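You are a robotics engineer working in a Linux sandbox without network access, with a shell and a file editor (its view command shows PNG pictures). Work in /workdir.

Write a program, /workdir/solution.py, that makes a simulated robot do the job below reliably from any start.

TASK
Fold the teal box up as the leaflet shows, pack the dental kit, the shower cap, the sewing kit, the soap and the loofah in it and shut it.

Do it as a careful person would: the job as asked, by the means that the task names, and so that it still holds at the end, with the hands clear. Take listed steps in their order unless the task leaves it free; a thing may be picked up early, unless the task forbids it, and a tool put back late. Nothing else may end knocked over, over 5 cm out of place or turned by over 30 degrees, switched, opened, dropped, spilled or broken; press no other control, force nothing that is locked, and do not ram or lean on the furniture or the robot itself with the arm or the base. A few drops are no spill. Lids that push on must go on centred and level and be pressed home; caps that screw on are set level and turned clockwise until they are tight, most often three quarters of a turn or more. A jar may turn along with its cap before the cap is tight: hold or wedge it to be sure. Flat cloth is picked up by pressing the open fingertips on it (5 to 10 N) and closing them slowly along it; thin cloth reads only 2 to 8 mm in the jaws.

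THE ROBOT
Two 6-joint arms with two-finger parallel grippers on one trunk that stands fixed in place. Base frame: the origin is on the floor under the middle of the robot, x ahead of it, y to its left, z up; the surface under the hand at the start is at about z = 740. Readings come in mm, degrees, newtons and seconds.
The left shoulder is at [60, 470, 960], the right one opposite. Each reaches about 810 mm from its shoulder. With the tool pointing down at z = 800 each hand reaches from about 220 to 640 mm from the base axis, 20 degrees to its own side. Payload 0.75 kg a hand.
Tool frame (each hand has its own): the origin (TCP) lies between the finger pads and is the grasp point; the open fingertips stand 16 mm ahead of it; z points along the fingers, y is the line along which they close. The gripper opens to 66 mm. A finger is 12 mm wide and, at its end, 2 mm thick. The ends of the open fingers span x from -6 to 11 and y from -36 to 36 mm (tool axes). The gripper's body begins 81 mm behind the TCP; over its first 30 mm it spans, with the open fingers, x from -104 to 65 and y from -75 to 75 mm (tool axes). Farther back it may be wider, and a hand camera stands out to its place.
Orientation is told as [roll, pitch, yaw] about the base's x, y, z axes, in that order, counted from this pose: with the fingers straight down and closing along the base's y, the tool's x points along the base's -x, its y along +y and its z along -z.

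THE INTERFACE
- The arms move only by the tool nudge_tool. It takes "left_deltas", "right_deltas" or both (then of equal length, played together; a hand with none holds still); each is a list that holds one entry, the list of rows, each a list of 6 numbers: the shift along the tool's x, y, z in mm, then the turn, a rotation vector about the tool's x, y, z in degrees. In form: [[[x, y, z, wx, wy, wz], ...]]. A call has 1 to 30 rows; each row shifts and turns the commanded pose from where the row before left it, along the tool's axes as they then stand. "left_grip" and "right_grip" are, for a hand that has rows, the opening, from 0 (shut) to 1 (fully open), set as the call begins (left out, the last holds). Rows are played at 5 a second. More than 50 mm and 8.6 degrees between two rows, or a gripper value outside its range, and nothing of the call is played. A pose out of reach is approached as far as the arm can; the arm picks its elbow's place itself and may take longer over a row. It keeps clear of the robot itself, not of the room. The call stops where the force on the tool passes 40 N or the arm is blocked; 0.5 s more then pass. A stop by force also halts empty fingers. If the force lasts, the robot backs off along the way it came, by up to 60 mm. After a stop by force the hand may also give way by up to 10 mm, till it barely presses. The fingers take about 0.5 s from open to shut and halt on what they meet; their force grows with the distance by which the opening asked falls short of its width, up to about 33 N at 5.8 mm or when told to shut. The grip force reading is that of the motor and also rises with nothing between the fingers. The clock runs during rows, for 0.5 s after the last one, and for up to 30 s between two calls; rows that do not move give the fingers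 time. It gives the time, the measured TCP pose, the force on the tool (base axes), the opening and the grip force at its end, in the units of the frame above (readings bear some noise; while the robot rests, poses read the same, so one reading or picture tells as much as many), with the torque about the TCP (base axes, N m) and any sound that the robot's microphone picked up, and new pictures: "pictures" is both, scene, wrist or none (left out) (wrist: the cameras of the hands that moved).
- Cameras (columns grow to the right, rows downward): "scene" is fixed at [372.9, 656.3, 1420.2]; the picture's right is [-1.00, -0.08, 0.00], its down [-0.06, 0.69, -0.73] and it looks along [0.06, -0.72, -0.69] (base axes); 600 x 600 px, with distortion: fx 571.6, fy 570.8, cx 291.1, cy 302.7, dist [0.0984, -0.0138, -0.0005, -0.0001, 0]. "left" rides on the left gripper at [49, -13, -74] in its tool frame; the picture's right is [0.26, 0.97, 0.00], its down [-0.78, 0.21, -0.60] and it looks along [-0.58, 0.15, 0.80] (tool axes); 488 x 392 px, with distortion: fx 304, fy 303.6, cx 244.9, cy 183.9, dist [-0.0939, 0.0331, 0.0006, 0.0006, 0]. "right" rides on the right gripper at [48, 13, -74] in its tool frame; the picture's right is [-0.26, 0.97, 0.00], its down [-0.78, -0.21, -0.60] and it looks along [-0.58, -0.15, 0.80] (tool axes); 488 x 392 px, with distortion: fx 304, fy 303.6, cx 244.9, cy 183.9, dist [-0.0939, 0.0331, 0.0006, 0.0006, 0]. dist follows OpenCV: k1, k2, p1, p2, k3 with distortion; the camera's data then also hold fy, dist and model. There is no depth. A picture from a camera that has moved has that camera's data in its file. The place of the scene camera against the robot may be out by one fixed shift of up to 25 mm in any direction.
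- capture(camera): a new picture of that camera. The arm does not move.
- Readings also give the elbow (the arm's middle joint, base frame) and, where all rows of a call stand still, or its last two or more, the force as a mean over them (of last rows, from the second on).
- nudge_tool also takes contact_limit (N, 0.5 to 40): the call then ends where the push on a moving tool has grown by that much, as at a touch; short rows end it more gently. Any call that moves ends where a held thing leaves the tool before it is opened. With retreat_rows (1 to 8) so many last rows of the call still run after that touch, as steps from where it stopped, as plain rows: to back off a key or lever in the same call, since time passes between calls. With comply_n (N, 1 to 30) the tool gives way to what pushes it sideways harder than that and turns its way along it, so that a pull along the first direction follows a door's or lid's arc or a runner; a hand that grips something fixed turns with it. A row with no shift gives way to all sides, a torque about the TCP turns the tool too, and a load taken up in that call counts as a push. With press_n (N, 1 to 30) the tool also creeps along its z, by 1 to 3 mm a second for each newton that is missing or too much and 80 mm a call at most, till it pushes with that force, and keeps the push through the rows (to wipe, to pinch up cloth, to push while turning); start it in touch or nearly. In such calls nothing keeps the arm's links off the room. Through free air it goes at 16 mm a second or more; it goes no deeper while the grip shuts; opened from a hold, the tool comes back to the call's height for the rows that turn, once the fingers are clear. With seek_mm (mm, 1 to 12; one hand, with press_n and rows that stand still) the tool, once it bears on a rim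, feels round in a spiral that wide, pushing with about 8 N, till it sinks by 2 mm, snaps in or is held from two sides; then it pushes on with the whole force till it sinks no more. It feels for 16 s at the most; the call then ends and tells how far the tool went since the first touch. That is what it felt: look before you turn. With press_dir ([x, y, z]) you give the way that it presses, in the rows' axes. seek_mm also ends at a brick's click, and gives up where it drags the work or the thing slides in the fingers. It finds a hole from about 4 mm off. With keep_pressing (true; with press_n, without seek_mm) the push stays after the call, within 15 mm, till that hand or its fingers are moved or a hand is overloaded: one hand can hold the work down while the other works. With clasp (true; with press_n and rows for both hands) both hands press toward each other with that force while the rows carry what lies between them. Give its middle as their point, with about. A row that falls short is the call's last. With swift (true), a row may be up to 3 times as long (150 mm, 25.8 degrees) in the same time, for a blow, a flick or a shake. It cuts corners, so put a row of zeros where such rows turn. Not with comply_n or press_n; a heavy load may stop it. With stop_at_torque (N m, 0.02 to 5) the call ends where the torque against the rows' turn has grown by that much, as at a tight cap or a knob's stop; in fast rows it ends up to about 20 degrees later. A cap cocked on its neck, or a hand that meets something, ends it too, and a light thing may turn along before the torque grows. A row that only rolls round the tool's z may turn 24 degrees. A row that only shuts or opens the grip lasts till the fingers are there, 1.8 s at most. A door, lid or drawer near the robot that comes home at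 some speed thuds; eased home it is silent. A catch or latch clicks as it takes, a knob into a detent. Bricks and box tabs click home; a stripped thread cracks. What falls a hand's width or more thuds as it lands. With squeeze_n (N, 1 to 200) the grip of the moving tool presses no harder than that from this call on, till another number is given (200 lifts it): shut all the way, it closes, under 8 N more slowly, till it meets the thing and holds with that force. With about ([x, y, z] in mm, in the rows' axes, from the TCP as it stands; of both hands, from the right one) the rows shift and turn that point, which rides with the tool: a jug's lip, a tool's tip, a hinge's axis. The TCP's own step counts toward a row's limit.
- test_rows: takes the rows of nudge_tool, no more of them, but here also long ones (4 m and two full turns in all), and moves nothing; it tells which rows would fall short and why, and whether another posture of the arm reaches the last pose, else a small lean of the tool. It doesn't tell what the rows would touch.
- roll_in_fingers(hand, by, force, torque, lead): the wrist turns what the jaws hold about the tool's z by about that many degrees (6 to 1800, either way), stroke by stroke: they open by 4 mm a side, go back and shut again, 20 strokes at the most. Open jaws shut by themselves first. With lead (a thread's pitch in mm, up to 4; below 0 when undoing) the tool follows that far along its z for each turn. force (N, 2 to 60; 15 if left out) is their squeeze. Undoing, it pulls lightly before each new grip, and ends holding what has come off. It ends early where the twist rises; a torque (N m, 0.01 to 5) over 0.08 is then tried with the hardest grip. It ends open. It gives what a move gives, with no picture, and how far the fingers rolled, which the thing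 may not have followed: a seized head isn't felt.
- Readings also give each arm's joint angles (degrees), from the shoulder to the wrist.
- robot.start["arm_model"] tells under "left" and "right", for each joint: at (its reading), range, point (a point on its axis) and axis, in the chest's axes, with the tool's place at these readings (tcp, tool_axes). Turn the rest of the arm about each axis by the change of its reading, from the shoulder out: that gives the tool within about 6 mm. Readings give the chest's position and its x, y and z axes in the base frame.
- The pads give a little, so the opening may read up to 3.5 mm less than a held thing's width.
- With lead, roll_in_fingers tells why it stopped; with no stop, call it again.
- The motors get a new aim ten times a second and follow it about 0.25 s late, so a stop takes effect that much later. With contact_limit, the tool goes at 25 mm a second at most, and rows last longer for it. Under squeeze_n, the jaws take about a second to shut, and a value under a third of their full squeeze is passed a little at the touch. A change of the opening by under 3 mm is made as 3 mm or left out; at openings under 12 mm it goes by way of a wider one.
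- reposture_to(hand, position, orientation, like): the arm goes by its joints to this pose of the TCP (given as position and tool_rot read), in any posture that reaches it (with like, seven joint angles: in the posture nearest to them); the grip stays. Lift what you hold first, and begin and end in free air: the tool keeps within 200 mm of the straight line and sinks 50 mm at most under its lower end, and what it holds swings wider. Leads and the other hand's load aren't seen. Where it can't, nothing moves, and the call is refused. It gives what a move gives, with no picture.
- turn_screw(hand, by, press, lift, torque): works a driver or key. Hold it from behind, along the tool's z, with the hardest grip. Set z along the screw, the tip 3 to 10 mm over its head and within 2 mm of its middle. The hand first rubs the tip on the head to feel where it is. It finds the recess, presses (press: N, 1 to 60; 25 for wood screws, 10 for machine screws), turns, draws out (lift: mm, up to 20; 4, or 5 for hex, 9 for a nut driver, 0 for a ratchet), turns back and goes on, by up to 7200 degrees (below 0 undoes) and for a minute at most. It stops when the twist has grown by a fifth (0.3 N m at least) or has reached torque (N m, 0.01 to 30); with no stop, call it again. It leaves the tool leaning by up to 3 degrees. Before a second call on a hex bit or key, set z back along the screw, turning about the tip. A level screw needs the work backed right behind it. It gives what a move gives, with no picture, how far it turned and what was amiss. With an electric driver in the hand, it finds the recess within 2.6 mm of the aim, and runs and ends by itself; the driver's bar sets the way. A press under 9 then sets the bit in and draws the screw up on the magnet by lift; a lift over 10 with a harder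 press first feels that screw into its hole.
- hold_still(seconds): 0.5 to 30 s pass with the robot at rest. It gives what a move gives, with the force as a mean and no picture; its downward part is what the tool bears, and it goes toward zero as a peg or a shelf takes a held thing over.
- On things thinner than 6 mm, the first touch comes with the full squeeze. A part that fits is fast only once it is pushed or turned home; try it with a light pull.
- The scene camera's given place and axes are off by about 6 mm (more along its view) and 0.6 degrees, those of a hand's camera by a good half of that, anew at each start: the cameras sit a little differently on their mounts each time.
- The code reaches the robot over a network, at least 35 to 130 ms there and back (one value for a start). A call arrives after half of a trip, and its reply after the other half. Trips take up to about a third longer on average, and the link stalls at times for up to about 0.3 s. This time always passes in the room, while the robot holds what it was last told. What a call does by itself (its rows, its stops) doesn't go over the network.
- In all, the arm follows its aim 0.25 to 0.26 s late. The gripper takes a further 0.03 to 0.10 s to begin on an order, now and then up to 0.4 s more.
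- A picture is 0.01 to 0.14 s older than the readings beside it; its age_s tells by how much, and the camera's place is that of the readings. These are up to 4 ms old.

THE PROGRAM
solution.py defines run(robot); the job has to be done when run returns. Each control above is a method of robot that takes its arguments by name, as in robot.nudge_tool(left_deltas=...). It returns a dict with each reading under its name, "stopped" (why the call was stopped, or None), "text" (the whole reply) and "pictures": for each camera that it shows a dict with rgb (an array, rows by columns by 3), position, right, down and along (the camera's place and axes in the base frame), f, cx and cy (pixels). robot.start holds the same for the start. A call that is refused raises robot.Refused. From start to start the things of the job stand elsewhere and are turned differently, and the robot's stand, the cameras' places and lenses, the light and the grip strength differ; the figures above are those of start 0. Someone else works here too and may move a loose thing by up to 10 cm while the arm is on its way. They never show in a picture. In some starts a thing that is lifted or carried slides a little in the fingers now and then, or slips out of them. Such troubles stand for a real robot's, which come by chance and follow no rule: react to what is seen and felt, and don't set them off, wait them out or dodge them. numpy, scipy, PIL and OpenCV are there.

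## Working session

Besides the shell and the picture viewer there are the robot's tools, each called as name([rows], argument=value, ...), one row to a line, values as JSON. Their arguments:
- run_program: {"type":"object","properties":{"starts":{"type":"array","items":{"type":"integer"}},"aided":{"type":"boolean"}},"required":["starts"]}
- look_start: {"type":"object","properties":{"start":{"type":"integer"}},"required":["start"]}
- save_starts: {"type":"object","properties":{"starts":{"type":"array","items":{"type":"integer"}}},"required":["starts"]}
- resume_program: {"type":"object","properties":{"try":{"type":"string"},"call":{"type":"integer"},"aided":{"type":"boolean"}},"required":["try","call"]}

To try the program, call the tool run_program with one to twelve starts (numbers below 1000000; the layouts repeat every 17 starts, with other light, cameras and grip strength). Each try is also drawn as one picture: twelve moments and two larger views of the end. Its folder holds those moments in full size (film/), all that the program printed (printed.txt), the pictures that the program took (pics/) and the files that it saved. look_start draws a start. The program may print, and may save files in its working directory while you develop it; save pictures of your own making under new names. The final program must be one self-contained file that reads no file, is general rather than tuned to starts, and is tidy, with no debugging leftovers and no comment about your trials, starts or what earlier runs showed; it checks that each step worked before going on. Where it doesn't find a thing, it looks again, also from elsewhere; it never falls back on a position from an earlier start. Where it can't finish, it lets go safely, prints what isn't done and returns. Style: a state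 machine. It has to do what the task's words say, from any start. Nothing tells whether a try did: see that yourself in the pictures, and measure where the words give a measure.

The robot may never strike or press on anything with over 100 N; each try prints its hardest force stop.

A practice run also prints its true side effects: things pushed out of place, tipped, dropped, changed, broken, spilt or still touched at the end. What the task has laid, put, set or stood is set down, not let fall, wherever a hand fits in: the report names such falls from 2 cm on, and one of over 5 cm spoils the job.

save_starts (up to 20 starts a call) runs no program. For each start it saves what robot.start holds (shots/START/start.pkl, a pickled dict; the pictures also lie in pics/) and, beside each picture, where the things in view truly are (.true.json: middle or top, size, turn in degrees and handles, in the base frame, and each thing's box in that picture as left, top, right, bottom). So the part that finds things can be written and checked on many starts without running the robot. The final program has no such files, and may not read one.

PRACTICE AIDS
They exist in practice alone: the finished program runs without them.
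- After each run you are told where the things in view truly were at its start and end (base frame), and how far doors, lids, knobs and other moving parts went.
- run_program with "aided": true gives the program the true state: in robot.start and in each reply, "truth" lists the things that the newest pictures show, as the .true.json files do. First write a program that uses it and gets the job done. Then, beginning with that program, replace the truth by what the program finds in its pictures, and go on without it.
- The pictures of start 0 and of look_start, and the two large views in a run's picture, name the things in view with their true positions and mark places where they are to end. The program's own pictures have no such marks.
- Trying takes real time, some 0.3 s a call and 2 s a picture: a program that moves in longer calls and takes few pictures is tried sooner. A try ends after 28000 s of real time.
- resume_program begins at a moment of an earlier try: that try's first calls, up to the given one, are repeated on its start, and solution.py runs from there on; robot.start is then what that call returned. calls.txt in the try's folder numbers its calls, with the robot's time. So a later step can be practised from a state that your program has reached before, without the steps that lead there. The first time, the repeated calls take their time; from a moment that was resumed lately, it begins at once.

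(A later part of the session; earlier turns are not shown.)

```bash
cd /workdir && cat src/p8_job.py
```

```text
# ------------------------------------------------------------------ the job

CARD_SQUEEZE, ITEM_SQUEEZE = 200, 10
GRIPPED = {'pinched': 8, 'gripped': 14}
SWERVES = sorted(range(-45, 46, 5), key=abs)
TRIES = 5


class Job:
    """A state machine: each state does one thing, checks it and returns the next state."""

    def __init__(self, robot):
        self.hands, self.sight = Hands(robot), Sight()
        self.room = self.box = self.board = self.board_home = None
        self.items, self.done, self.tries = {}, set(), {}
        self.step = self.plan = None
        self.state = self.survey

    def run(self):
        while self.state:
            try:
                self.state = self.state()
            except Failed as trouble:
                self.state = self.recover(trouble)

    def attempt(self, what, most=TRIES):
        self.tries[what] = self.tries.get(what, 0) + 1
        if self.tries[what] > most:
            raise Hopeless(what + ' keeps failing')

    # -------------------------------------------------------------- knowing what is where

    def item_blocks(self, but=None):
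        return [block for name, item in self.items.items() if name != but for block in item.shape.blocks(item.state)]

    def blocks(self, but=None):
        """All that a travelling hand has to keep clear of."""
        return self.room.leaflet + BOARD.blocks(self.board) + BOX.blocks(self.box) + self.item_blocks(but)

    def furnish(self, leaflet):
        """Takes the table to be at least as large as the patch on which the things stand."""
        feet = apply(stand(leaflet), np.c_[span(210, -96, 96), np.zeros(4)])
        self.room = Room(np.r_[BOX.rim_points(BOX.frames(self.box)), BOARD.rim_points(BOARD.frames(self.board)), feet])
        self.room.leaflet = leaflet_blocks(stand(leaflet), 10)
        self.refresh_room()

    def refresh_room(self):
        loose = [block for item in self.items.values() if item.state[2] < TABLE + 1 for block in item.shape.blocks(item.state)]
        self.room.board = [(stand(self.board) @ shift(z=15), np.array([90., 120, 15]))] + loose

    def floor_at(self, point):
        """The height of what a thing at this point lies on."""
        for shape, state in ((BOARD, self.board), (BOX, self.box)):
            if (abs(apply(inv(stand(state)), point)[:2]) < shape.outlines[0].max(0)).all():
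                return TABLE + shape.thick
        return TABLE

    def tour(self, target, blocks, been, distances=(330, 420)):
        """Pictures of a point from hand poses unlike those in been."""
        goals = {}
        for h in HANDS[::-1]:
            poses = self.hands.outlooks(h, target, distances)
            poses = poses[self.hands.room(h, poses, blocks, goals.get(OTHER[h])) > 35]
            if len(poses):
                q = ik(h, poses) * [1, 1, 1, 1, 1, .5]
                novelty = np.min([norm(q - p) for p in been[h]], 0) if been.setdefault(h, []) else 0
                k = np.argmax(novelty - 2 * self.hands.effort(h, poses))
                goals[h] = poses[k]
                been[h].append(q[k])
            else:
                goals[h] = self.hands.rest(h, blocks)
        self.hands.travel(goals, blocks, dict.fromkeys(goals, OPEN))
        return self.hands.capture(*goals)

    def watch_box(self, views, rivals=()):
        """Follows the box into these views; rivals are other shapes that it may have taken."""
        def likeliest(*places):
            states = [np.r_[place[:4], form[4:]] for form in (self.box, *rivals) for place in places]
            return states[np.argmax(self.sight.agreement(BOX, views, states) + 15 * (np.arange(len(states)) < len(places)))]

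        state = likeliest(self.box)
        for _ in range(1 + bool(rivals)):
            state = likeliest(self.sight.follow(BOX, views, state, 130, 30)[0], state)
        bent = {name: 8 for name in BOX.names[1:] if abs(state[BOX.index(name)]) > 5 and not (name == 'back' and state[4])}
        modes = BOX.modes(x=3, y=3, yaw=1, **bent) + [sum(BOX.modes(tilt=5, back=5))] * bool(state[4])
        moved = self.box
        self.box = self.sight.fit(BOX, views, state, modes, (12, 8, 5, 3, 3))[0]
        return norm((self.box - moved)[[0, 1, 3]] * [1, 1, 3])

    def watch_item(self, name, views, radius):
        """Follows an item into these views; tells whether it was seen."""
        shape, state = self.items[name]
        for radius in (radius, 10):
            state, _, points = self.sight.follow(shape, views, state, radius, 90)
            state[2] = self.floor_at(state[:3])
        if points >= 14:
            self.items[name] = Item(shape, state)
        return points >= 14

    def watch_board(self, views, radius):
        state, _, points = self.sight.follow(BOARD, views, self.board, radius, 30)
        carried = stand(state) @ inv(stand(self.board))
        for name, (shape, s) in self.items.items():
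            if s[2] > TABLE + 7:
                self.items[name] = Item(shape, np.r_[apply(carried, s[:3]), s[3] + state[3] - self.board[3], 0])
        self.board = state
        self.refresh_room()
        return points >= 25

    # -------------------------------------------------------------- states

    def survey(self):
        """Finds leaflet, blank, board and items, and calibrates arms and cameras on the blank's outline."""
        self.attempt('the survey', 3)
        hands, sight = self.hands, self.sight
        views = hands.capture(*HANDS, 'scene') if self.tries['the survey'] > 1 else hands.views
        leaflet = sight.find_leaflet(views, np.array([650, 50, TABLE, -90]), 560, 90)[0]
        box = sight.find(BOX, views, BOX.state(x=380, y=50), 330, 180, 22)[0]
        blocks = leaflet_blocks(stand(leaflet), 40) + [(shift(z=TABLE), np.array([2000, 2000, 50]))]
        been, unsettled = {}, list(HANDS)
        for y in (0, -200, 50, -330, -100):
            views = views + self.tour(apply(stand(box), (0, y, 0)), blocks, been, (260, 340, 420))
            unsettled = [h for h in unsettled if not hands.settle(h)]
        views = [v for v in views if v.camera != 'scene'] + hands.capture('scene')
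        box = sight.find(BOX, views, box, 130, 30, 14)[0]
        box, _, points = sight.fit(BOX, views, box, BOX.modes(x=30, y=30, yaw=5), (40, 30, 20, 14, 10, 7, 5, 3, 3), True)
        if points < 300:
            raise Failed('the blank is not clearly seen')
        for h, arm in hands.arm.items():
            arm.offsets = sight.errors[h][6:]
            arm.aim, arm.last = arm.pose(), arm.q
        leaflet = sight.find_leaflet(views, leaflet, 45, 10)[0]
        self.box, self.board = box, sight.find(BOARD, views, BOARD.state(x=450, y=-50), 450, 90, 18)[0]
        views += self.tour(self.board[:3], blocks, been)
        self.board = sight.follow(BOARD, views, self.board, 40, 20)[0]
        self.items = {name: Item(shape, shape.state(self.board, z=TABLE + BOARD.thick)) for name, shape in ITEMS.items()}
        unseen = [name for name in ITEMS if not self.watch_item(name, views, 220)]
        if unseen:
            raise Failed('not found: ' + ', '.join(unseen))
        self.furnish(leaflet)
        return self.choose

    def choose(self):
        """Decides what comes next."""
        stages = [[name for name in stage if name not in self.done] for stage in STAGES]
        self.queue = [stage for stage in stages if stage] + [['shut']]
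        if len(self.queue) > 1:
            return self.prepare
        if self.box[4]:
            return self.move_box
        if self.board_home is not None:
            return self.put_board_back
        if any(name not in self.done for name in ITEMS):
            return self.pack
        return self.finish if 'shut' in self.done else self.prepare

    def prepare(self):
        """Looks for a fold of the present stage that can be made where the box lies."""
        for name in self.queue[0]:
            self.step = Step(name, self.box)
            self.plan = abs(self.step.before[4] - self.box[4]) < 15 and self.room.suits(self.step, stand(self.box))
            if self.plan:
                return self.fold
        return self.move_box

    def move_box(self):
        """Takes the box to a place where the next folds can be made."""
        self.attempt('moving the box for ' + self.queue[0][0], 6)
        steps, state = [], self.box
        for name in sum(self.queue, [])[:4]:
            steps.append(Step(name, state))
            state = steps[-1].after
        tilt = steps[0].before[4]
        steps = list(itertools.takewhile(lambda step: bool(step.before[4]) == bool(tilt), steps))
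        walled = bool(wall_grips(self.box))
        if steps[0].name == 'shut' and self.board_home is not None:
            self.room.board += BOARD.blocks(self.board_home)
        goals = self.room.prospects(steps, self.box, walled)
        self.refresh_room()
        for goal in goals[:25]:
            if walled:
                way = self.room.carry(self.box, goal, tilt)
            else:
                way = next(self.room.ways(self.box, goal), None)
                spots = apply(stand(self.box), grid(range(-60, 61, 30), range(-60, 61, 30), [3]))
                way = way is not None and self.room.slide(spots, (way - way[0]) * [1, 1, 0], self.room.board, True)
            if way:
                self.pinch_along(*way) if walled else self.slide_along(*way, 14, 5)
                self.box = BOX.state(self.box, x=goal[0], y=goal[1], yaw=goal[2], tilt=tilt, lid=0 if tilt else self.box[BOX.index('lid')])
                self.watch_box(self.tour(apply(stand(self.box), (0, 130 * bool(tilt), 0)), self.blocks(), {}) + self.hands.capture('scene'))
                return self.choose
        if self.board_home is None:
            return self.make_room
        raise Hopeless('no place for the fold ' + steps[0].name)

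    def make_room(self):
        """Pushes the board away from the box, in a way that can be undone."""
        self.watch_board(self.tour(self.board[:3], self.blocks(), {}), 120)
        away = self.board[:2] - self.box[:2]
        for distance, turn in itertools.product((120, 100, 80), SWERVES):
            heading = atand(away[1], away[0]) + turn
            there = shift(distance * cosd(heading), distance * sind(heading))
            goal = np.r_[apply(there, self.board[:3]), self.board[3:]]
            if (self.room.shove(self.board, heading, distance, self.item_blocks() + BOX.blocks(self.box))
                    and self.room.shove(goal, heading + 180, distance, [(there @ M, half) for M, half in self.item_blocks()])):
                self.board_home = self.board.copy()
                self.push_board(goal[:2], 20)
                return self.choose
        raise Hopeless('no room can be made')

    def put_board_back(self):
        self.watch_board(self.tour(self.board[:3], self.blocks(), {}), 120)
        self.push_board(self.board_home[:2], 15)
        if norm(self.board[:2] - self.board_home[:2]) > 40:
            print('The board is not back in its place.')
        self.board_home = None
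        return self.choose

    def push_board(self, goal, tolerance):
        """Pushes the board as near to a goal as it can be brought."""
        for _ in range(4):
            x, y = goal - self.board[:2]
            blocks = self.item_blocks() + BOX.blocks(self.box)
            ways = (self.room.shove(self.board, atand(y, x) + turn, np.hypot(x, y) * cosd(turn), blocks) for turn in SWERVES)
            way = np.hypot(x, y) > tolerance and next(filter(None, ways), None)
            if not way:
                return
            self.slide_along(*way, 3, 3)
            self.watch_board(self.tour(np.r_[goal, TABLE], self.blocks(), {}), 140)

    def fold(self):
        """Makes the planned fold, with the other hand holding the box down."""
        step, plan, hands = self.step, self.plan, self.hands
        self.attempt('getting to ' + step.name, 3 * TRIES)
        worker, holder = plan.hand, OTHER[plan.hand]
        goals = {worker: stand(self.box) @ poses_of(plan.stroke)[0]}
        if step.press:
            goals[holder] = stand(self.box) @ shift(z=30) @ plan.hold
        self.approach(goals, {worker: plan.stroke.moves[0].grip, holder: 0}, stand(self.box) @ poses_of(plan.stroke))
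        if self.watch_box(hands.capture(*goals, 'scene')) > 12:
            return self.prepare
        self.attempt('the fold ' + step.name)
        if step.press:
            hands.go(holder, stand(self.box) @ shift(z=8) @ plan.hold, stand(self.box) @ plan.hold, mm=8)
            hands.stay(holder, 3, load=(0, 0, -step.press, *MID))
        place = stand(self.sight.fit(BOX, hands.capture(worker), self.box, BOX.modes(x=2, y=2, yaw=.6), (10, 6, 4, 3))[0])
        clicks, after = hands.clicks, step.after
        try:
            reached = self.perform(worker, plan.stroke, place, step.press)
            if reached:
                after = BOX.state(after, **{step.name: at_rest(reached)})
        except Failed as trouble:
            print(step.name + ':', trouble)
            self.withdraw(worker)
            after = step.before
        if step.press:
            self.let_go(holder)
        self.box = np.r_[self.box[:4], after[4:]]
        target = apply(stand(self.box), plan.stroke.frame[:3, 3])
        self.watch_box(self.tour(target, self.blocks(), {}) + hands.capture('scene'), [step.after, step.before] + step.failures)
        if step.achieved(self.box) and (step.name != 'tabs' or hands.clicks or self.tries['the fold tabs'] > 2):
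            self.done.add(step.name)
        elif step.name == 'tabs':
            self.done.discard('inner')
        return self.choose

    def pack(self):
        """Takes one item to the box, or to a place on the table from which that can be done."""
        name = next(name for name in ITEMS if name not in self.done)
        self.attempt('packing the ' + name, 8)
        self.seek(name)
        item = self.items[name]
        if in_box(item, self.box):
            self.done.add(name)
            return self.choose
        blocks = BOX.blocks(self.box, ['base']) + self.item_blocks(name)
        way = transfer(self.room, item, blocks, *berths(item, self.box, self.item_blocks(name)), self.stopovers(name))
        if not way:
            raise Hopeless('no way to pack the ' + name)
        hand, arm = way.hand, self.hands.arm[way.hand]
        wide = min(OPEN, way.width + PICK_PLAY)
        self.approach({hand: shift(z=60) @ stand(item.state) @ way.grip}, {hand: wide}, (way.goal @ way.grip)[None])
        if not self.watch_item(name, self.hands.capture(hand), 120) or norm((self.items[name].state - item.state)[[0, 1, 3]]) > 10:
            return self.pack
        pose = stand(self.items[name].state) @ way.grip
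        self.hands.go(hand, shift(z=28) @ pose, mm=9)
        arm.trim()
        self.hands.go(hand, pose, mm=8)
        if arm.error()[2] > 6:
            raise Failed('a finger stands on the ' + name)
        self.hands.stay(hand, 6, grip=0, squeeze_n=ITEM_SQUEEZE)
        if abs(arm.width - way.width + 2) > 7:
            raise Failed('the ' + name + ' is not between the jaws')
        arm.opening = way.width
        self.hands.cargo[hand] = np.c_[apply(inv(way.grip), outline_points(item.shape)[::2]), np.full(len(outline_points(item.shape)[::2]), 10)]
        self.hands.go(hand, shift(z=45) @ pose, mm=12)
        pose = way.goal @ way.grip
        self.hands.travel({hand: shift(z=70) @ pose}, self.blocks(name))
        self.hands.go(hand, shift(z=28) @ pose, mm=9)
        arm.trim()
        self.hands.go(hand, shift(z=-1) @ pose, mm=6)
        self.items[name] = Item(item.shape, np.r_[way.goal[:3, 3], atand(way.goal[1, 0], way.goal[0, 0]), 0])
        self.hands.stay(hand, 3, grip=way.width + PUT_PLAY)
        self.hands.cargo[hand] = np.zeros((0, 4))
        self.hands.go(hand, shift(z=20) @ pose, shift(z=75) @ pose, mm=15)
        return self.pack

    def seek(self, name):
        """Looks for an item where it was last, then from other places and ever farther round."""
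        been = {}
        for radius in (120, 200, 400, 600):
            last = self.items[name].state[:3]
            target = last if radius < 300 else (last + self.box[:3]) / 2
            views = self.tour(target, self.blocks(), been) + self.hands.capture('scene')
            self.watch_box(views)
            if self.watch_item(name, views, radius):
                return self.refresh_room()
        raise Hopeless('the ' + name + ' is not to be seen')

    def stopovers(self, name):
        """Free places for an item on the table."""
        places = places_of(grid(range(240, 600, 35), range(-400, 500, 35), range(0, 180, 30)))
        points = apply(places, outline_points(self.items[name].shape))
        return places[(gap((points, 0), self.blocks(name) + [DECK]) > 25) & (self.room.inside(points).min(1) > 5)]

    def finish(self):
        self.hands.travel({h: self.hands.rest(h, self.blocks()) for h in HANDS}, self.blocks())
        print('The box is folded, packed and shut.')

    def recover(self, trouble):
        """Gets the hands clear after a failure, and looks again."""
        print('Trouble:', trouble)
        self.tries['recovering'] = self.tries.get('recovering', 0) + 1
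        for hand in HANDS:
            self.withdraw(hand)
        if isinstance(trouble, Hopeless) or self.tries['recovering'] > 20:
            print('Not done:', ', '.join(name for name in sum(STAGES, []) + list(ITEMS) + ['shut'] if name not in self.done))
            return None
        return self.review if self.room else self.survey

    def review(self):
        self.watch_box(self.tour(self.box[:3], self.blocks(), {}) + self.hands.capture('scene'))
        return self.choose

    # -------------------------------------------------------------- handiwork

    def approach(self, goals, grips, work):
        """Takes hands to their goals; a hand without one gets out of the way of the other's work."""
        for hand, other in OTHER.items():
            if other not in goals:
                poses = np.r_[work, [goals[hand]]]
                if apart(arm_balls(hand, poses), arm_balls(other, self.hands.arm[other].aim)).min() < 90:
                    goals = {**goals, other: self.hands.rest(other, self.blocks())}
        self.hands.travel(goals, self.blocks(), {h: grips[h] for h in grips if h in goals})

    def perform(self, hand, stroke, place, press):
        """Plays a stroke while the other hand presses and pushes back; gives the angle that it gauged."""
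        hands, other = self.hands, OTHER[hand]
        arm, frame, flip = hands.arm[hand], place @ stroke.frame, rot('z', stroke.flip)
        hold, goal, bias, reached = hands.arm[other].aim, arm.aim, arm.bias.copy(), None
        for m in stroke.moves:
            force, point = frame[:3, :3] @ m.force, apply(flip, m.point)
            goals = [frame @ M @ flip for M in m.poses] or [goal]
            goal = goals[-1]
            for _ in range(3):
                path = [arm.aim]
                for M in goals:
                    path += line(path[-1], M, m.mm, 8 if m.mm > 20 else 4, m.rows)
                paths, loads = {hand: path[1:]}, {hand: (*force, *point)}
                if press:
                    paths[other], loads[other] = [hold] * len(paths[hand]), (*-.8 * force[:2], -press, *MID)
                try:
                    hands.move(paths, loads, {hand: m.grip}, squeeze_n=CARD_SQUEEZE if m.grip == 0 else None)
                    break
                except Blocked as stop:
                    if 'left the tool' in str(stop):
                        goals = [goal]
                    elif m.force[2] < -8:
                        break
                    else:
                        raise
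            u, _, w = apply(inv(frame) @ arm.pose(), point)
            off = (apply(arm.pose(), point) - apply(goal, point)) @ frame[:3, :3]
            if m.duty == 'feel':
                if abs(off[2]) > 6:
                    raise Failed('the table is not where it should be')
                frame = frame @ shift(z=off[2])
            elif m.duty == 'aim':
                arm.trim()
                bias = arm.bias.copy()
            elif m.duty == 'edge' and off[0] < -4:
                raise Failed('the finger has missed the edge')
            elif m.duty == 'stay low':
                arm.bias[2] -= max(0, off[2] - .5)
            elif m.duty == 'rise':
                arm.bias = bias
            elif m.duty in GRIPPED and not .8 < arm.width < GRIPPED[m.duty]:
                raise Failed('the card is not between the jaws')
            elif m.duty == 'gauge':
                reached = atand(w - 1.5, u) % 360 + 2
            elif m.duty == 'release':
                self.let_go(other)
                press = 0
        return reached

    def let_go(self, hand):
        """Lifts a hand that presses on something."""
        arm = self.hands.arm[hand]
        if apply(arm.aim, MID)[2] < TABLE + WALL_TOP + 15:
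            self.hands.stay(hand, 2, load=NO_LOAD)
            self.hands.go(hand, shift(z=8) @ arm.aim, shift(z=65) @ arm.aim, mm=20)

    def withdraw(self, hand):
        """Opens a hand a little and lifts it clear, whatever it was doing."""
        arm = self.hands.arm[hand]
        try:
            self.hands.go(hand, arm.pose(), least=3, load=NO_LOAD, grip=min(OPEN, arm.width + 14))
            self.hands.cargo[hand] = np.zeros((0, 4))
            rise = np.clip(TABLE + 130 - arm.aim[2, 3], 20, 110)
            self.hands.go(hand, shift(z=rise) @ arm.aim, mm=15)
        except Blocked as stop:
            print('The', hand, 'hand is held up:', stop)

    def pinch_along(self, hand, path):
        """Pinches a wall of the box at the first pose, takes it along the others and lets go."""
        hands = self.hands
        self.approach({hand: path[0] @ shift(z=-55)}, {hand: 36}, path)
        before = stand(self.box)
        if self.watch_box(hands.capture(hand, 'scene')) > 12:
            raise Failed('the box has moved')
        hands.go(hand, stand(self.box) @ inv(before) @ path[0], mm=12)
        hands.stay(hand, 3, grip=0, squeeze_n=CARD_SQUEEZE)
        if not .8 < hands.arm[hand].width < 12:
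            raise Failed('the wall is not between the jaws')
        hands.go(hand, *shift(z=2) @ path[1:], path[-1], mm=20, deg=5)
        hands.stay(hand, 2, grip=30)
        hands.go(hand, path[-1] @ shift(z=-60))

    def slide_along(self, hand, path, press, push):
        """Sets the shut fingers down at the first pose, and takes them along the others with these forces."""
        hands, arm = self.hands, self.hands.arm[hand]
        way = (path[-1] - path[0])[:3, 3] / norm((path[-1] - path[0])[:3, 3])
        self.approach({hand: shift(z=55) @ path[0]}, {hand: 0}, path)
        hands.go(hand, shift(z=30) @ path[0], mm=9)
        arm.trim()
        hands.go(hand, path[0], mm=7)
        hands.stay(hand, 3, load=(0, 0, -press, *MID))
        if arm.error()[2] > 5:
            raise Failed('the fingers stand on something')
        hands.go(hand, path[1], mm=6, load=(*push * way[:2], -press, *MID))
        hands.go(hand, *path[1:], mm=10)
        arm.bias = np.zeros(3)
        hands.go(hand, arm.pose(), least=3, load=(0, 0, -press, *MID))
        self.let_go(hand)


def run(robot):
    Job(robot).run()
```

```bash
cd /workdir && cat src/p3_vision.py devjob.py solution.py build.sh flow.sh brief.sh calls.sh bg.sh; cat dream.py
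```

```text
# ------------------------------------------------------------------ seeing

class View:
    """A picture freed of its lens's distortion."""

    def __init__(self, camera, picture, arm=None):
        self.camera = camera
        self.K = np.array([[picture['f'], 0, picture['cx']], [0, picture.get('fy', picture['f']), picture['cy']], [0, 0, 1.]])
        rgb = cv2.undistort(np.ascontiguousarray(picture['rgb']), self.K, np.array(picture.get('dist', np.zeros(5)), float))
        self.rgb = cv2.GaussianBlur(rgb.astype(np.float32), (0, 0), .7)
        self.given = rigid(picture['position'], np.column_stack([picture[k] for k in ('right', 'down', 'along')]))
        if arm:
            self.q, self.mount = arm.q, inv(arm.reported) @ self.given
        self.maps = {}

    def pose(self, errors):
        """Where the camera truly is, given the errors of its mount (6) and of its arm's joints (6)."""
        if self.camera == 'scene':
            return self.given @ twist(errors)
        return fk(self.camera, self.q + errors[6:]) @ self.mount @ twist(errors)

    def project(self, pose, points):
        p = (points - pose[:3, 3]) @ (pose[:3, :3] @ self.K.T)
        return p[..., :2] / np.maximum(p[..., 2:], 1e-3)

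    def painted(self, paint):
        """How strongly each pixel shows the paint, and its verdict: 1 this paint, -1 another, 0 too dark to tell."""
        if paint not in self.maps:
            hue, saturation, value = cv2.split(cv2.cvtColor(self.rgb, cv2.COLOR_RGB2HSV))
            warm = self.rgb[..., 0] - self.rgb[..., 2]
            coloured = saturation * value > .25 * value + 5
            if paint is None:
                strength, mine = -value, (value < 110) & (warm > .22 * value + 2)
            else:
                strength = self.rgb @ np.float32(cosd(paint.hue - np.array([0, 120, 240])) * 2 / 3)
                mine = (abs(wrap(hue - paint.hue)) < paint.slack) & (saturation * value > paint.saturation * value + 4)
            other = (value > 110) | (warm > .2 * value + 2) | coloured
            self.maps[paint] = strength, np.where(mine, 1, -1. * other).astype(np.float32)
        return self.maps[paint]

    def edges(self, paint, pose, points, out, search):
        """The paint's borders near these silhouette points: which have one, where it is, and its normal."""
        strength, verdict = self.painted(paint)
        at = self.project(pose, points)
        normal = self.project(pose, points + .1 * out) - at
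        normal /= norm(normal)[:, None] + 1e-9
        steps = np.arange(-search - 3, search + 3.1, .5)
        n = np.flatnonzero(((at > 0) & (at < verdict.shape[::-1])).all(1))
        x, y = np.moveaxis(at[n, None] + steps[:, None] * normal[n, None], -1, 0)
        s, v = map_coordinates(strength, [y, x], order=1), map_coordinates(verdict, [y, x], order=0)
        fall = s[:, 4:-8] - s[:, 8:-4]
        good = (v[:, :-12] > 0) & (v[:, 12:] < 0) & (fall > 6)
        good[:, 1:-1] &= (fall[:, 1:-1] >= fall[:, :-2]) & (fall[:, 1:-1] >= fall[:, 2:])
        good[:, [0, -1]] = False
        k = np.where(good, fall / (1 + abs(steps[6:-6]) / search), 0).argmax(1)
        found = np.flatnonzero(k)
        n, k = n[found], k[found]
        a, b, c = (fall[found, k + i] for i in (-1, 0, 1))
        offset = steps[k + 6] + .25 * (a - c) / (a - 2 * b + c - 1e-6)
        return n, at[n] + offset[:, None] * normal[n], normal[n]


class Sight:
    """Finds things in views, and the errors of the cameras' places along with them."""
    MOUNT, JOINTS, STAND = [4, 4, 7, .4, .4, .4], [1.5, .5, .5, 2, 2, 2], [15, 15, 15, .7, .7, .7]
    PRIOR = {'left': np.r_[MOUNT, JOINTS], 'right': np.r_[MOUNT, JOINTS], 'scene': np.array(STAND)}

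    def __init__(self):
        self.errors = {camera: 0. * prior for camera, prior in self.PRIOR.items()}

    def pose(self, view):
        return view.pose(self.errors[view.camera])

    def match(self, paint, views, samples, state, radius, turn, step):
        """Tries places around a state; samples(eye) gives points that should show the paint and points that should not."""
        best = None
        for step in (step, step / 3):
            size = max(norm(np.concatenate(samples(state, self.pose(views[0])[:3, 3]))[:, :2] - state[:2]).mean(), step)
            turns = np.linspace(-turn, turn, 2 * int(np.ceil(np.radians(turn) * size / step)) + 1)
            shifts = np.c_[grid(*[np.arange(-(radius // step), radius // step + 1) * step] * 2, [0])]
            score = np.zeros((len(turns), len(shifts)), np.float32)
            for view in views:
                pose = self.pose(view)
                blur = .4 * step * view.K[0, 0] / max(norm(state[:3] - pose[:3, 3]), 250)
                verdict = cv2.GaussianBlur(view.painted(paint)[1], (0, 0), blur)
                P = pose[:3, :3] @ view.K.T
                moved = np.float32((shifts + state[:3] - pose[:3, 3]) @ P)
                for sign, points in zip((1, -1), samples(state, pose[:3, 3])):
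                    points = points[::1 + len(points) // 60] - state[:3]
                    for i, turned in enumerate(np.float32(apply(rot('z', turns), points) @ P)):
                        x, y, z = (moved[:, None, k] + turned[:, k] for k in range(3))
                        z = np.maximum(z, 1e-3)
                        score[i] += sign * cv2.remap(verdict, x / z, y / z, cv2.INTER_NEAREST).mean(1)
            i, j = np.unravel_index(score.argmax(), score.shape)
            state, best = state.copy(), score[i, j]
            state[:2] += shifts[j, :2]
            state[3] += turns[i]
            radius, turn = step, min(turn, np.degrees(step / size))
        return state, best

    def find(self, shape, views, state, radius, turn, step):
        """The rough place of a shape within this radius and turn of a state, and how well it matches."""
        def samples(s, eye):
            frames = shape.frames(s)
            n, out = shape.silhouette(frames, eye)
            points = shape.rim_points(frames)[n]
            return points - .8 * step * out, points + .8 * step * out
        return self.match(shape.paint, views, samples, state, radius, turn, step)

    def find_leaflet(self, views, state, radius, turn):
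        face = [apply(LEAFLET_FACE, np.c_[p, np.zeros(len(p))]) for p in (LEAFLET_INK, LEAFLET_PAPER)]
        return self.match(LEAFLET_PAINT, views, lambda s, eye: [apply(stand(s), p) for p in face], state, radius, turn, 9)

    def fit(self, shape, views, state, modes, searches, calibrate=False):
        """Fits a shape's silhouettes to the pictures, changing its state along the given modes.

        Gives the state, the share of each mode's uncertainty that remains, and the number of rim points that agree.
        """
        cameras = list(self.errors) if calibrate else []
        z = np.concatenate([np.zeros(len(modes))] + [self.errors[c] / self.PRIOR[c] for c in cameras])
        cuts = np.cumsum([len(modes)] + [len(self.errors[c]) for c in cameras])

        def model(z):
            parts = np.split(z, cuts)
            errors = {**self.errors, **{c: e * self.PRIOR[c] for c, e in zip(cameras, parts[1:])}}
            frames = shape.frames(state + parts[0] @ modes)
            return frames, shape.rim_points(frames), [view.pose(errors[view.camera]) for view in views], errors

        def misses(z):
            _, points, poses, _ = model(z)
            return np.concatenate([((view.project(pose, points[n]) - at) * normal).sum(1)
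                                   for view, pose, (n, at, normal) in zip(views, poses, seen)])

        for search in searches:
            frames, points, poses, _ = model(z)
            seen = []
            for view, pose in zip(views, poses):
                n, out = shape.silhouette(frames, pose[:3, 3])
                found, at, normal = view.edges(shape.paint, pose, points[n], out, search)
                seen.append((n[found], at, normal))
            r = misses(z)
            J = np.column_stack([(misses(z + dz) - r) / .01 for dz in .01 * np.eye(len(z))])
            step = 0 * z
            for _ in range(6):
                weight = .3 / (1 + ((r + J @ step) / max(search / 4, .7)) ** 2) / max(search / 4, 1)
                H = J.T @ (weight[:, None] * J) + np.eye(len(z))
                step = -np.linalg.solve(H, J.T @ (weight * r) + z)
            z = z + step
        self.errors = model(z)[3]
        return state + z[:len(modes)] @ modes, np.sqrt(np.diag(inv(H)))[:len(modes)], int((abs(r + J @ step) < 1.5).sum())

    def follow(self, shape, views, state, radius, turn):
        """Where a shape is now: near its last place, unless it fits clearly better elsewhere within the radius."""
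        step = min(14, shape.outlines[0].max() / 3)
        fits = [self.fit(shape, views, guess, shape.modes(x=8, y=8, yaw=4), (24, 16, 10, 6, 4, 3))
                for guess in (state, self.find(shape, views, state, radius, turn, step)[0])]
        near, far = self.agreement(shape, views, [f[0] for f in fits])
        return fits[int(far > near + max(.03 * abs(near), 2))]

    def agreement(self, shape, views, states):
        """For each state, the pixels of the shape's paint that it covers, less those of other colours."""
        scores = np.zeros(len(states))
        for view in views:
            pose, verdict = self.pose(view), view.painted(shape.paint)[1][2::6, 2::6]
            y, x = np.nonzero(verdict)
            rays = np.c_[6 * x + 2, 6 * y + 2, np.ones(len(x))] @ (pose[:3, :3] @ inv(view.K)).T
            scores += [verdict[y, x] @ shape.covers(shape.frames(s), pose[:3, 3], rays) for s in states]
        return scores
"""Development wrapper round the job: logs truth against estimates, saves and resumes."""
import sys, time, pickle, json, os, traceback
import prog, rec
from prog import *
CFG = json.load(open('/workdir/cfg.json'))
NAMES = {'front': 'front wall', 'top': 'wall top', 'inner': 'inner wall', 'back': 'back wall', 'right': 'right side', 'left': 'left side'}
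def short(n): return ''.join(w[0] for w in n.split('_')) if '_' in n else n[:2] if n != 'left' and n != 'right' else n[0].upper()
def tname(n, truth):
    k = NAMES.get(n, n.replace('_', ' '))
    return k if k in truth else next((t for t in truth if t.endswith(k.split()[-1]) and t.startswith(k.split()[0]) or t == 'lid ' + k), k)
class Stop(Exception): pass
class Dev(Job):
    def __init__(s, r):
        s.r = r; s.troubles = 0
        if r.start.get('time', 1) > 0:
            d = pickle.load(open(CFG['resume'], 'rb')); r.calls = d.pop('calls'); r.truth = d.pop('truth'); s.__dict__.update(d)
            s.hands.robot = r; s.state = getattr(s, CFG.get('state', 'choose')); s.tries = {}
            s.items = {n: Item(ITEMS[n], st) for n, st in s.items.items()}
            exec(CFG.get('patch', ''))
        else: super().__init__(r)
        move = s.hands.move
        def logged(paths, loads={}, grips={}, **o):
            try: return move(paths, loads, grips, **o)
            except Blocked as b: print('      STOP', b); raise
            finally: s.show(paths)
        s.hands.move = logged
    def angles(s, now=True):
        T = s.r.now if now else s.r.truth
        return ' '.join('%s=%.0f' % (short(n), T[tname(n, T)]['now']) for n in BOX.names[1:] if abs(T.get(tname(n, T), {}).get('now', 0)) > 1.5)
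    def show(s, paths):
        F = stand(s.box) if s.box is not None else np.eye(4); out = []
        if getattr(s, 'frame', None) is not None: F = F @ s.frame
        for h in paths:
            a = s.hands.arm[h]; R = s.hands.readings
            out.append('%s%s e%s F%s g%.0f' % (h[0].upper(), np.round(apply(inv(F) @ a.pose(), MID)).astype(int), np.round(a.error() @ F[:3, :3]).astype(int), np.round(np.array(R[h + '_wrist_force']) @ F[:3, :3]).astype(int), a.width))
        b = s.r.now.get('teal box'); heard = [l for l in s.hands.readings['text'].split('\n') if 'heard' in l]
        print('     ', s.r.calls, ' '.join(' '.join(out).split()).replace('[ ', '['), b and '%d,%d,%d/%d/%d' % (*b['centre'], b['yaw'], b['tilt']), s.angles(), *heard)
    def watch_box(s, views, rivals=()):
        d = super().watch_box(views, rivals); b = s.r.truth.get('teal box'); T = s.r.truth
        if b: print('   see', s.r.calls, 'box', s.box[[0, 1, 3, 4]], 'err', s.box[:2] - b['centre'][:2], '%.1f' % wrap(s.box[3] - b['yaw']), 'tilt', b['tilt'], 'moved %.0f' % d,
                    ' '.join('%s=%.0f/%.0f' % (short(n), s.box[BOX.index(n)], t) for n in BOX.names[1:] for t in [T.get(tname(n, T), {}).get('now', 0)] if max(abs(t), abs(s.box[BOX.index(n)])) > 2.5))
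        return d
    def watch_item(s, name, views, radius):
        ok = super().watch_item(name, views, radius); t = s.r.truth.get(name); st = s.items[name].state
        print('   see', s.r.calls, name, ok, st[:4], t and ('err', st[:2] - t['centre'][:2], round((st[3] - t['yaw'] + 90) % 180 - 90, 1), t['centre'][2], t['tilt']))
        return ok
    def watch_board(s, views, radius):
        ok = super().watch_board(views, radius); t = s.r.truth.get('sundries board')
        print('   see', s.r.calls, 'board', ok, s.board[:4], t and ('err', s.board[:2] - t['centre'][:2], round((s.board[3] - t['yaw'] + 90) % 180 - 90, 1)))
        return ok
    def perform(s, hand, stroke, place, press):
        s.frame = stroke.frame
        try: return super().perform(hand, stroke, place, press)
        finally: s.frame = None
    def save(s):
        d = {k: v for k, v in s.__dict__.items() if k not in ('r', 'state', 'step', 'plan', 'troubles')}
        h = s.hands; keep = h.robot, h.__dict__.pop('move'), h.views, h.readings; h.robot, h.views, h.readings = None, [], dict(h.readings, pictures={})
        d.update(calls=s.r.calls, truth=s.r.truth, items={n: i.state for n, i in s.items.items()})
        pickle.dump(d, open('job%d.pkl' % s.r.calls, 'wb')); h.robot, h.move, h.views, h.readings = keep
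    def run(s):
        t0 = time.time()
        while s.state:
            n = s.state.__name__
            if n in ('choose', 'pack'): s.save()
            if n not in ('choose', 'prepare'):
                p = s.plan if n == 'fold' else None
                print('==', s.r.calls, 't%.0f' % s.hands.readings['time'], 'real%.0f' % (time.time() - t0), n, *((s.step.name, p.hand, 'margin %.0f' % p.margin) if p else ()))
            if set(CFG.get('until', ['never'])) <= s.done or time.time() - t0 > CFG.get('real', 1e9): break
            try: s.state = s.state()
            except Failed as trouble:
                s.troubles += 1; s.state = s.recover(trouble)
            if s.troubles > CFG.get('troubles', 99) or max(v for k, v in [*s.tries.items(), ('fold', 0)] if 'fold' in k) > CFG.get('folds', 99): break
        print('== end', s.r.calls, 't%.0f' % s.hands.readings['time'], 'real%.0f' % (time.time() - t0), sorted(s.done))
def run(robot):
    r = rec.Rec(robot); out = sys.stdout; sys.stdout = open('out.txt', 'w', buffering=1)
    try: Dev(r).run()
    except Exception: traceback.print_exc(file=sys.stdout)
    finally: r.dump(); sys.stdout = out
import os, sys
os.environ['OMP_NUM_THREADS'] = os.environ['OPENBLAS_NUM_THREADS'] = '1'
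sys.path.insert(0, '/workdir')
from devjob import run
#!/bin/bash
cd /workdir; python3 - <<'PY'
import glob
open('prog.py','w').write('\n\n'.join(open(f).read() for f in sorted(glob.glob('src/p*.py'))))
PY
python3 -c "import prog"
#!/bin/bash
# flow.sh NNN : one paragraph for each start of a run
for d in /workdir/runs/$1*; do echo "## $(basename $d)"; grep -v -E '^      [0-9]|^   see|^      STOP' $d/out.txt | sed -E 's/^== ([0-9]+) t[0-9]+ real[0-9]+ (fold )?/\1:/; s/ (left|right) margin /(\1 /; s/\((l|r)[a-z]+ ([0-9]+)/(\1\2)/; s/ \(the readings are.*//; s/; the commanded pose.*//; s/the force on the tool passed its limit at/F/; s/right_/r/g; s/left_/l/g; s/front_ear/fe/g; s/back_ear/be/g; s/move_box/mv/; s/^Not done.*/GAVE UP/' | cut -c1-160 | tr '\n' ' '; echo; done
#!/bin/bash
# brief.sh run : states, troubles and the last sighting of each state
grep -v '^      [0-9]' /workdir/runs/$1/out.txt | sed -e 's/np.float64//g; s/array//g; s/  */ /g' | awk '/^ see [0-9]+ box/{last=$0; next} {if(last!="")print last; last=""; print} END{if(last!="")print last}' | cut -c1-${2:-200}
#!/bin/bash
# calls.sh run from to [drop-regex]: the moves between two call numbers
awk -v a=$2 -v b=$3 '/^      [0-9]/{n=$1} n>=a && n<=b' /workdir/runs/$1/out.txt | sed -E -e 's/  */ /g' -e "s/ (${4:-zzz})=[-0-9/]+//g" | cut -c1-220
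#!/bin/bash
# bg.sh layouts... : dream in the background from a frozen copy; results in /workdir/dream.txt
mkdir -p /tmp/dr && cp /workdir/{prog,dream,fake,world}.py /workdir/layouts.pkl /tmp/dr/ && cd /tmp/dr || exit 1
export OMP_NUM_THREADS=1 OPENBLAS_NUM_THREADS=1
nohup nice -n 19 python3 dream.py "$@" > /workdir/dream.txt 2>&1 &
"""The state machine on a kinematic robot with ideal perception and ideal folds."""
import sys, time, pickle, traceback
import prog
from prog import *
from fake import Fake
from world import BOX as BX, BOARD as BD, LEAF
np.set_printoptions(precision=0, suppress=True, linewidth=200)
LAY = pickle.load(open('layouts.pkl', 'rb'))
Arm.setpoint = lambda s, M, load: M
Hands.capture = lambda s, *c: (setattr(s.robot, 'pics', s.robot.pics + len(c)), [])[1]
Sight.fit = lambda s, shape, views, state, *a: (state, 0, 999)
Sight.follow = lambda s, shape, views, state, *a: (state.copy(), 0, 999)
Sight.agreement = lambda s, shape, views, states: np.zeros(len(states))
class Robot(Fake):
    pics = 0
    def nudge_tool(s, **k):
        r = super().nudge_tool(**k)
        for h in HANDS:
            if k.get(h + '_grip') == 0:
                s.w[h] = 2.5
                if k.get('squeeze_n') == ITEM_SQUEEZE:
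                    it = min(s.job.items.values(), key=lambda i: norm(i.state[:3] - s.cmd[h][:3, 3]))
                    s.w[h] = it.shape.size[int(abs(stand(it.state)[:3, 1] @ s.cmd[h][:3, 1]) > .7)] - 2
            s.low = min(getattr(s, 'low', 99), reach(h, s.cmd[h]))
        s.clicks = 1
        return dict(s.reply(), text='click')
class Dream(Job):
    def survey(s):
        n = s.n; s.box = BOX.state(x=BX[n][0], y=BX[n][1], yaw=BX[n][2]); s.board = BOARD.state(x=BD[n][0], y=BD[n][1], yaw=BD[n][2])
        for name, shape in ITEMS.items():
            t = LAY[n][1].get(name)
            if t: s.items[name] = Item(shape, shape.state(x=t['centre'][0], y=t['centre'][1], z=748, yaw=t['yaw']))
            else: s.done.add(name); s.say('NO ' + name)
        s.furnish(np.array([*LEAF[n][:2], TABLE, LEAF[n][2]]))
        return s.choose
    def say(s, t): s.log.append(t)
    def push_board(s, goal, tol): s.say('board%s' % (goal - s.board[:2])); super().push_board(goal, tol); s.say('left%.0f' % norm(goal - s.board[:2]))
    def slide_along(s, hand, path, press, push):
        super().slide_along(hand, path, press, push); s.say('%s:%s%.0f' % ('drag' if press > 5 else 'push', hand[0], np.degrees(np.arccos(-path[0][2, 2]))))
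        if press < 5:
            d = path[-1][:2, 3] - path[0][:2, 3]; d *= 1 - 12 / norm(d); s.board[:2] += d
            for it in s.items.values(): it.state[:2] += d
    def move_box(s):
        r = super().move_box(); s.say('->%s' % s.box[[0, 1, 3, 4]]); return r
    def fold(s):
        s.say('%s:%s%.0f' % (''.join(w[0] for w in s.step.name.split('_')), s.plan.hand[0].upper(), s.plan.margin)); return super().fold()
    def pack(s):
        n = next(n for n in ITEMS if n not in s.done); r = super().pack()
        if r == s.pack: s.say(n[:2] + ('' if in_box(s.items[n], s.box) else '~'))
        return r
    def recover(s, t): s.say('TROUBLE(%s)' % t); return super().recover(t)
if __name__ == '__main__':
    import io, contextlib
    for n in map(int, sys.argv[1:]):
        r = Robot(n); t = time.time(); j = Dream(r); r.job = j; j.n = n; j.log = []
        try:
            with contextlib.redirect_stdout(io.StringIO()): j.run()
        except Exception: traceback.print_exc()
        print(n, ' '.join(j.log).replace('. ', ' ').replace('.]', ']').replace('  ', ' '), '| DONE' if 'shut' in j.done else '| FAIL', 'sim %.0f calls %d pics %d cpu %.0f low %.0f' % (r.t, r.calls // 2, r.pics, time.time() - t, r.low), flush=True)
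```

```bash
cd /workdir && ./bg.sh 1 3 4 5 6 8 9 10 11 15 16; cat rec.py; cat ed.py; ls runs | tail -12; ./flow.sh 061
```

```text
"""Development wrapper: records replies, logs truth, saves and resumes the job."""
import sys, pickle, time, cv2, numpy as np, traceback
np.set_printoptions(precision=1, suppress=True, linewidth=220)
class Rec:
    def __init__(s, robot):
        s.robot, s.start, s.Refused, s.log, s.truth, s.calls, s.t0 = robot, robot.start, robot.Refused, [], {}, 0, time.time()
        s.keep('start', {}, robot.start)
    def keep(s, name, args, r):
        s.now = {t['name'].replace('teal box ', ''): t for t in r.get('truth') or []}; s.truth.update(s.now)
        pics = {c: dict(p, rgb=cv2.imencode('.png', p['rgb'])[1]) for c, p in (r.get('pictures') or {}).items()}
        s.log.append((s.calls, name, {k: v for k, v in args.items() if 'deltas' not in k}, dict(r, pictures=pics), time.time() - s.t0))
    def __getattr__(s, name):
        def call(**args):
            r = getattr(s.robot, name)(**args); s.calls += 1; s.keep(name, args, r); return r
        return call
    def dump(s): pickle.dump(s.log, open('rec.pkl', 'wb'))
def load(d, pics=True):
    log = pickle.load(open(f'/workdir/runs/{d}/rec.pkl', 'rb'))
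    for l in log * pics:
        for p in l[3]['pictures'].values(): p['rgb'] = cv2.imdecode(p['rgb'], 1)
    return log
def sub(f, *pairs):
    f = '/workdir/' + f; s = open(f).read()
    for a, b in zip(pairs[::2], pairs[1::2]):
        assert s.count(a) == 1, (f, s.count(a), a[:70])
        s = s.replace(a, b)
    open(f, 'w').write(s)
def block(f, start, end, new):
    f = '/workdir/' + f; s = open(f).read(); assert s.count(start) == 1, (f, s.count(start), start)
    i = s.index(start); j = s.index(end, i + 1) if end else len(s)
    open(f, 'w').write(s[:i] + new + s[j:])
059_start12
059_start16
059_start2
059_start9
060_start0
060_start12
060_start2
060_start7
061_start0
061_start2
061_start4
061_start7
## 061_start0
0:survey 25:right(r18) 55:mv 67:left(l17) left: stopped in row 5 (left hand): F 40 N 88:left(l16) left: stopped in row 5 (left hand): F 40 N 110:left(l16) == end 141 t241 real310 ['left', 'right'] 
## 061_start2
0:survey 21:right(l28) 50:mv 50:make_room Trouble: the fingers stand on something 61:review 65:mv Trouble: no place for the fold left GAVE UP == end 69 t125 real173 ['right'] 
## 061_start4
0:survey 21:right(l28) 50:left(r27) 80:lfe(r28) 103:rbe(l28) 127:mv 139:rfe(r28) 162:lbe(l28) 185:front(r28) 216:inner(r28) inner: stopped in row 3 (right hand): F 49 N 239:inner(r27) inner: stopped in row 3 (right hand): F 49 N 262:inner(r19) inner: stopped in row 5 (right hand): F 49 N == end 285 t452 real592 ['front', 'left', 'lbe', 'lfe', 'right', 'rbe', 'rfe'] 
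## 061_start7
0:survey 23:right(l25) 53:mv 65:left(r28) 95:rfe(l28) 119:lfe(r28) 143:mv 155:rbe(l28) 178:lbe(l28) Trouble: out of reach The right hand is held up: out of reach 183:review Trouble: stopped in row 3 (right hand): the arm was blocked (hand on the other arm) 189:review 194:lbe(l28) lbe: the card is not between the jaws 214:lbe(l28) lbe: the card is not between the jaws 233:lbe(l28) lbe: the card is not between the jaws == end 252 t402 real515 ['left', 'lfe', 'right', 'rbe', 'rfe'] 
```

```bash
cd /workdir && ls runs/061_start4 | head -40; head -12 runs/061_start4/calls.txt | cut -c1-300; ./calls.sh 061_start4 0 60 | cut -c1-150
```

```text
calls.txt
film
film.png
job103.pkl
job127.pkl
job139.pkl
job162.pkl
job185.pkl
job21.pkl
job216.pkl
job239.pkl
job262.pkl
job50.pkl
job80.pkl
out.txt
pics
printed.txt
rec.pkl
solution.py
1 2.9 s nudge_tool
2 2.9 s capture
3 3.0 s capture
4 3.9 s reposture_to
5 4.7 s reposture_to
6 10.3 s nudge_tool
7 10.4 s capture
8 10.5 s capture
9 15.2 s nudge_tool
10 15.2 s capture
11 15.4 s capture
12 19.6 s nudge_tool
== 0 t0 real0 survey
 1 L[420 70 885] e[0 3 -5] F[12 -9 -1] g66 R[333 -61 986] e[-2 2 0] F[-6 -6 -1] g66 421,94,741/26/0 
 6 L[405 133 963] e[1 -3 5] F[4 -7 -1] g66 R[438 -203 908] e[0 3 4] F[5 6 -2] g66 421,94,741/26/0 
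 9 L[261 250 905] e[2 -2 3] F[6 -2 -3] g66 R[423 141 908] e[0 3 11] F[-6 -12 0] g66 421,94,741/26/0 
 12 L[445 21 951] e[1 -2 10] F[-5 10 -2] g66 R[530 -436 906] e[-1 1 2] F[10 0 -3] g66 421,94,741/26/0 
 15 L[513 271 949] e[2 -2 7] F[8 -3 0] g66 R[286 -96 962] e[0 2 4] F[-4 -5 0] g66 421,94,741/26/0 
 19 L[-223 -185 228] e[0 -2 10] F[0 13 -2] g66 R[-162 -604 221] e[2 3 1] F[-4 6 -1] g66 421,94,741/26/0 
 see 21 dental kit True [ 498.5 -211. 748. -1.9] ('err', array([-4.5, -1. ]), np.float64(0.1), 758.0, 0)
 see 21 shower cap True [ 447.6 -291.1 748. -1.2] ('err', array([-5.4, -0.1]), np.float64(0.8), 758.0, 0)
 see 21 sewing kit True [ 544.2 -294. 748. -1.5] ('err', array([-4.8, -1. ]), np.float64(0.5), 756.0, 0)
 see 21 soap True [ 445.5 -379.2 748. -1.1] ('err', array([-5.5, -0.2]), np.float64(0.9), 757.0, 0)
 see 21 loofah True [ 541.6 -382.1 748. -1.6] ('err', array([-5.4, -1.1]), np.float64(0.4), 759.0, 0)
== 21 t32 real39 fold right left margin 28
 22 L[138 62 56] e[4 -1 6] F[0 0 3] g66 R[-26 32 42] e[4 2 6] F[-9 -6 2] g0 421,94,741/26/0 
 see 25 box [416.3 93.9 26.4 0. ] err [-4.7 -0.1] 0.4 tilt 0 moved 0 
 26 R[-24 32 17] e[5 2 11] F[-9 -5 3] g0 421,94,741/26/0 
 27 R[-28 31 5] e[2 1 0] F[-1 0 18] g0 421,94,741/26/0 
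 29 L[35 6 57] e[2 -4 8] F[-6 8 1] g66 R[-129 -21 5] e[2 1 0] F[-1 0 19] g0 421,94,741/26/0 
 30 L[30 6 26] e[2 -4 9] F[2 -1 3] g66 R[-129 -21 5] e[2 1 0] F[-1 -1 20] g0 421,94,741/26/0 
 31 L[28 10 6] e[0 0 2] F[-1 1 2] g66 R[-129 -21 5] e[2 1 0] F[0 -2 19] g0 421,94,741/26/0 
 32 L[27 11 5] e[0 0 1] F[-2 4 10] g66 R[-129 -21 5] e[2 1 0] F[0 1 19] g0 421,94,741/26/0 
 33 L[19 11 5] e[1 1 0] F[18 -12 1] g66 R[-129 -21 5] e[2 1 -1] F[-9 -2 22] g0 421,94,741/27/0 
 34 L[19 14 6] e[1 3 0] F[17 -11 -4] g66 R[-129 -21 5] e[2 1 -1] F[-11 -2 21] g0 420,95,741/27/0 R=2
 35 L[19 15 6] e[1 3 -1] F[16 -8 -3] g66 R[-129 -21 5] e[2 1 -1] F[-10 -3 22] g0 420,95,741/27/0 R=4
 36 L[17 3 6] e[0 3 -2] F[15 -7 -6] g66 R[-129 -21 5] e[2 1 -1] F[-8 0 21] g0 420,95,741/27/0 R=4
 37 L[-3 5 49] e[-1 4 -1] F[11 -6 -4] g66 R[-129 -21 5] e[2 1 -1] F[-3 1 21] g0 420,95,741/27/0 R=54
 38 L[-19 9 48] e[3 3 1] F[10 -6 -1] g66 R[-129 -20 5] e[2 2 -1] F[0 2 19] g0 420,95,741/27/0 R=74
 39 L[-53 9 44] e[-4 2 -2] F[0 6 3] g66 R[-129 -20 5] e[2 2 -1] F[-1 2 20] g0 420,95,741/27/0 R=120
 40 L[-62 9 40] e[3 2 2] F[0 7 9] g66 R[-129 -21 5] e[2 2 -1] F[2 2 19] g0 420,95,741/27/0 R=138 rfe=-6 rbe=-6
 41 L[-64 9 37] e[6 2 10] F[-6 11 29] g64 R[-129 -21 5] e[2 1 -1] F[6 3 17] g0 420,95,741/27/0 R=148 rfe=-28 rbe=-28
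 42 L[-68 9 30] e[2 2 2] F[-3 5 20] g65 R[-129 -21 5] e[2 1 -1] F[3 1 18] g0 420,95,741/27/0 R=161 rfe=-77 rbe=-77
 43 L[-24 6 50] e[-1 0 3] F[-4 7 2] g66 R[-129 -20 5] e[2 2 -1] F[4 2 23] g0 420,95,741/27/0 R=89 rfe=-39 rbe=-39
 44 L[-25 8 109] e[-1 2 1] F[1 -1 -5] g66 R[-129 -20 5] e[2 2 -1] F[3 1 22] g0 420,95,741/27/0 R=88 rfe=-39 rbe=-39
 45 R[-22 35 13] e[8 4 7] F[-5 -3 1] g0 421,96,742/27/0 R=88 rfe=-39 rbe=-39
 46 R[-25 32 75] e[5 2 4] F[0 0 -6] g0 421,96,742/27/0 R=88 rfe=-39 rbe=-39
 47 L[156 12 227] e[1 1 9] F[1 -2 -4] g66 R[-53 63 284] e[1 1 6] F[1 1 -5] g66 421,96,742/27/0 R=88 rfe=-39 rbe=-39
 see 50 box [416.8 96. 27.2 0. ] err [-4.2 -0. ] 0.2 tilt 0 moved 3 R=90/88 rfe=-39/-39 rbe=-40/-39
== 50 t79 real113 fold left right margin 27
 51 L[61 28 42] e[1 -1 6] F[1 -1 2] g0 421,96,742/27/0 R=88 rfe=-39 rbe=-39
 52 R[-130 -5 53] e[3 0 3] F[11 9 -3] g66 421,96,742/27/0 R=88 rfe=-39 rbe=-39
 see 55 box [416.1 96.6 27.1 0. ] err [-4.9 0.6] 0.1 tilt 0 moved 1 R=89/88 rfe=-41/-39 rbe=-40/-39
 56 L[61 27 15] e[1 -2 9] F[-2 5 4] g0 421,96,742/27/0 R=88 rfe=-39 rbe=-39
 57 L[61 30 4] e[1 0 -2] F[-2 6 20] g0 421,96,741/27/0 R=88 rfe=-39 rbe=-39
 59 R[27 9 55] e[-5 -1 6] F[6 7 0] g66 L[-163 -24 4] e[-1 0 -2] F[1 -5 19] g0 421,96,741/27/0 R=88 rfe=-39 rbe=-39
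 60 R[22 8 26] e[-6 -3 9] F[10 8 2] g66 L[-163 -24 4] e[-1 0 -2] F[1 -4 19] g0 421,95,741/27/0 R=88 rfe=-39 rbe=-39
```

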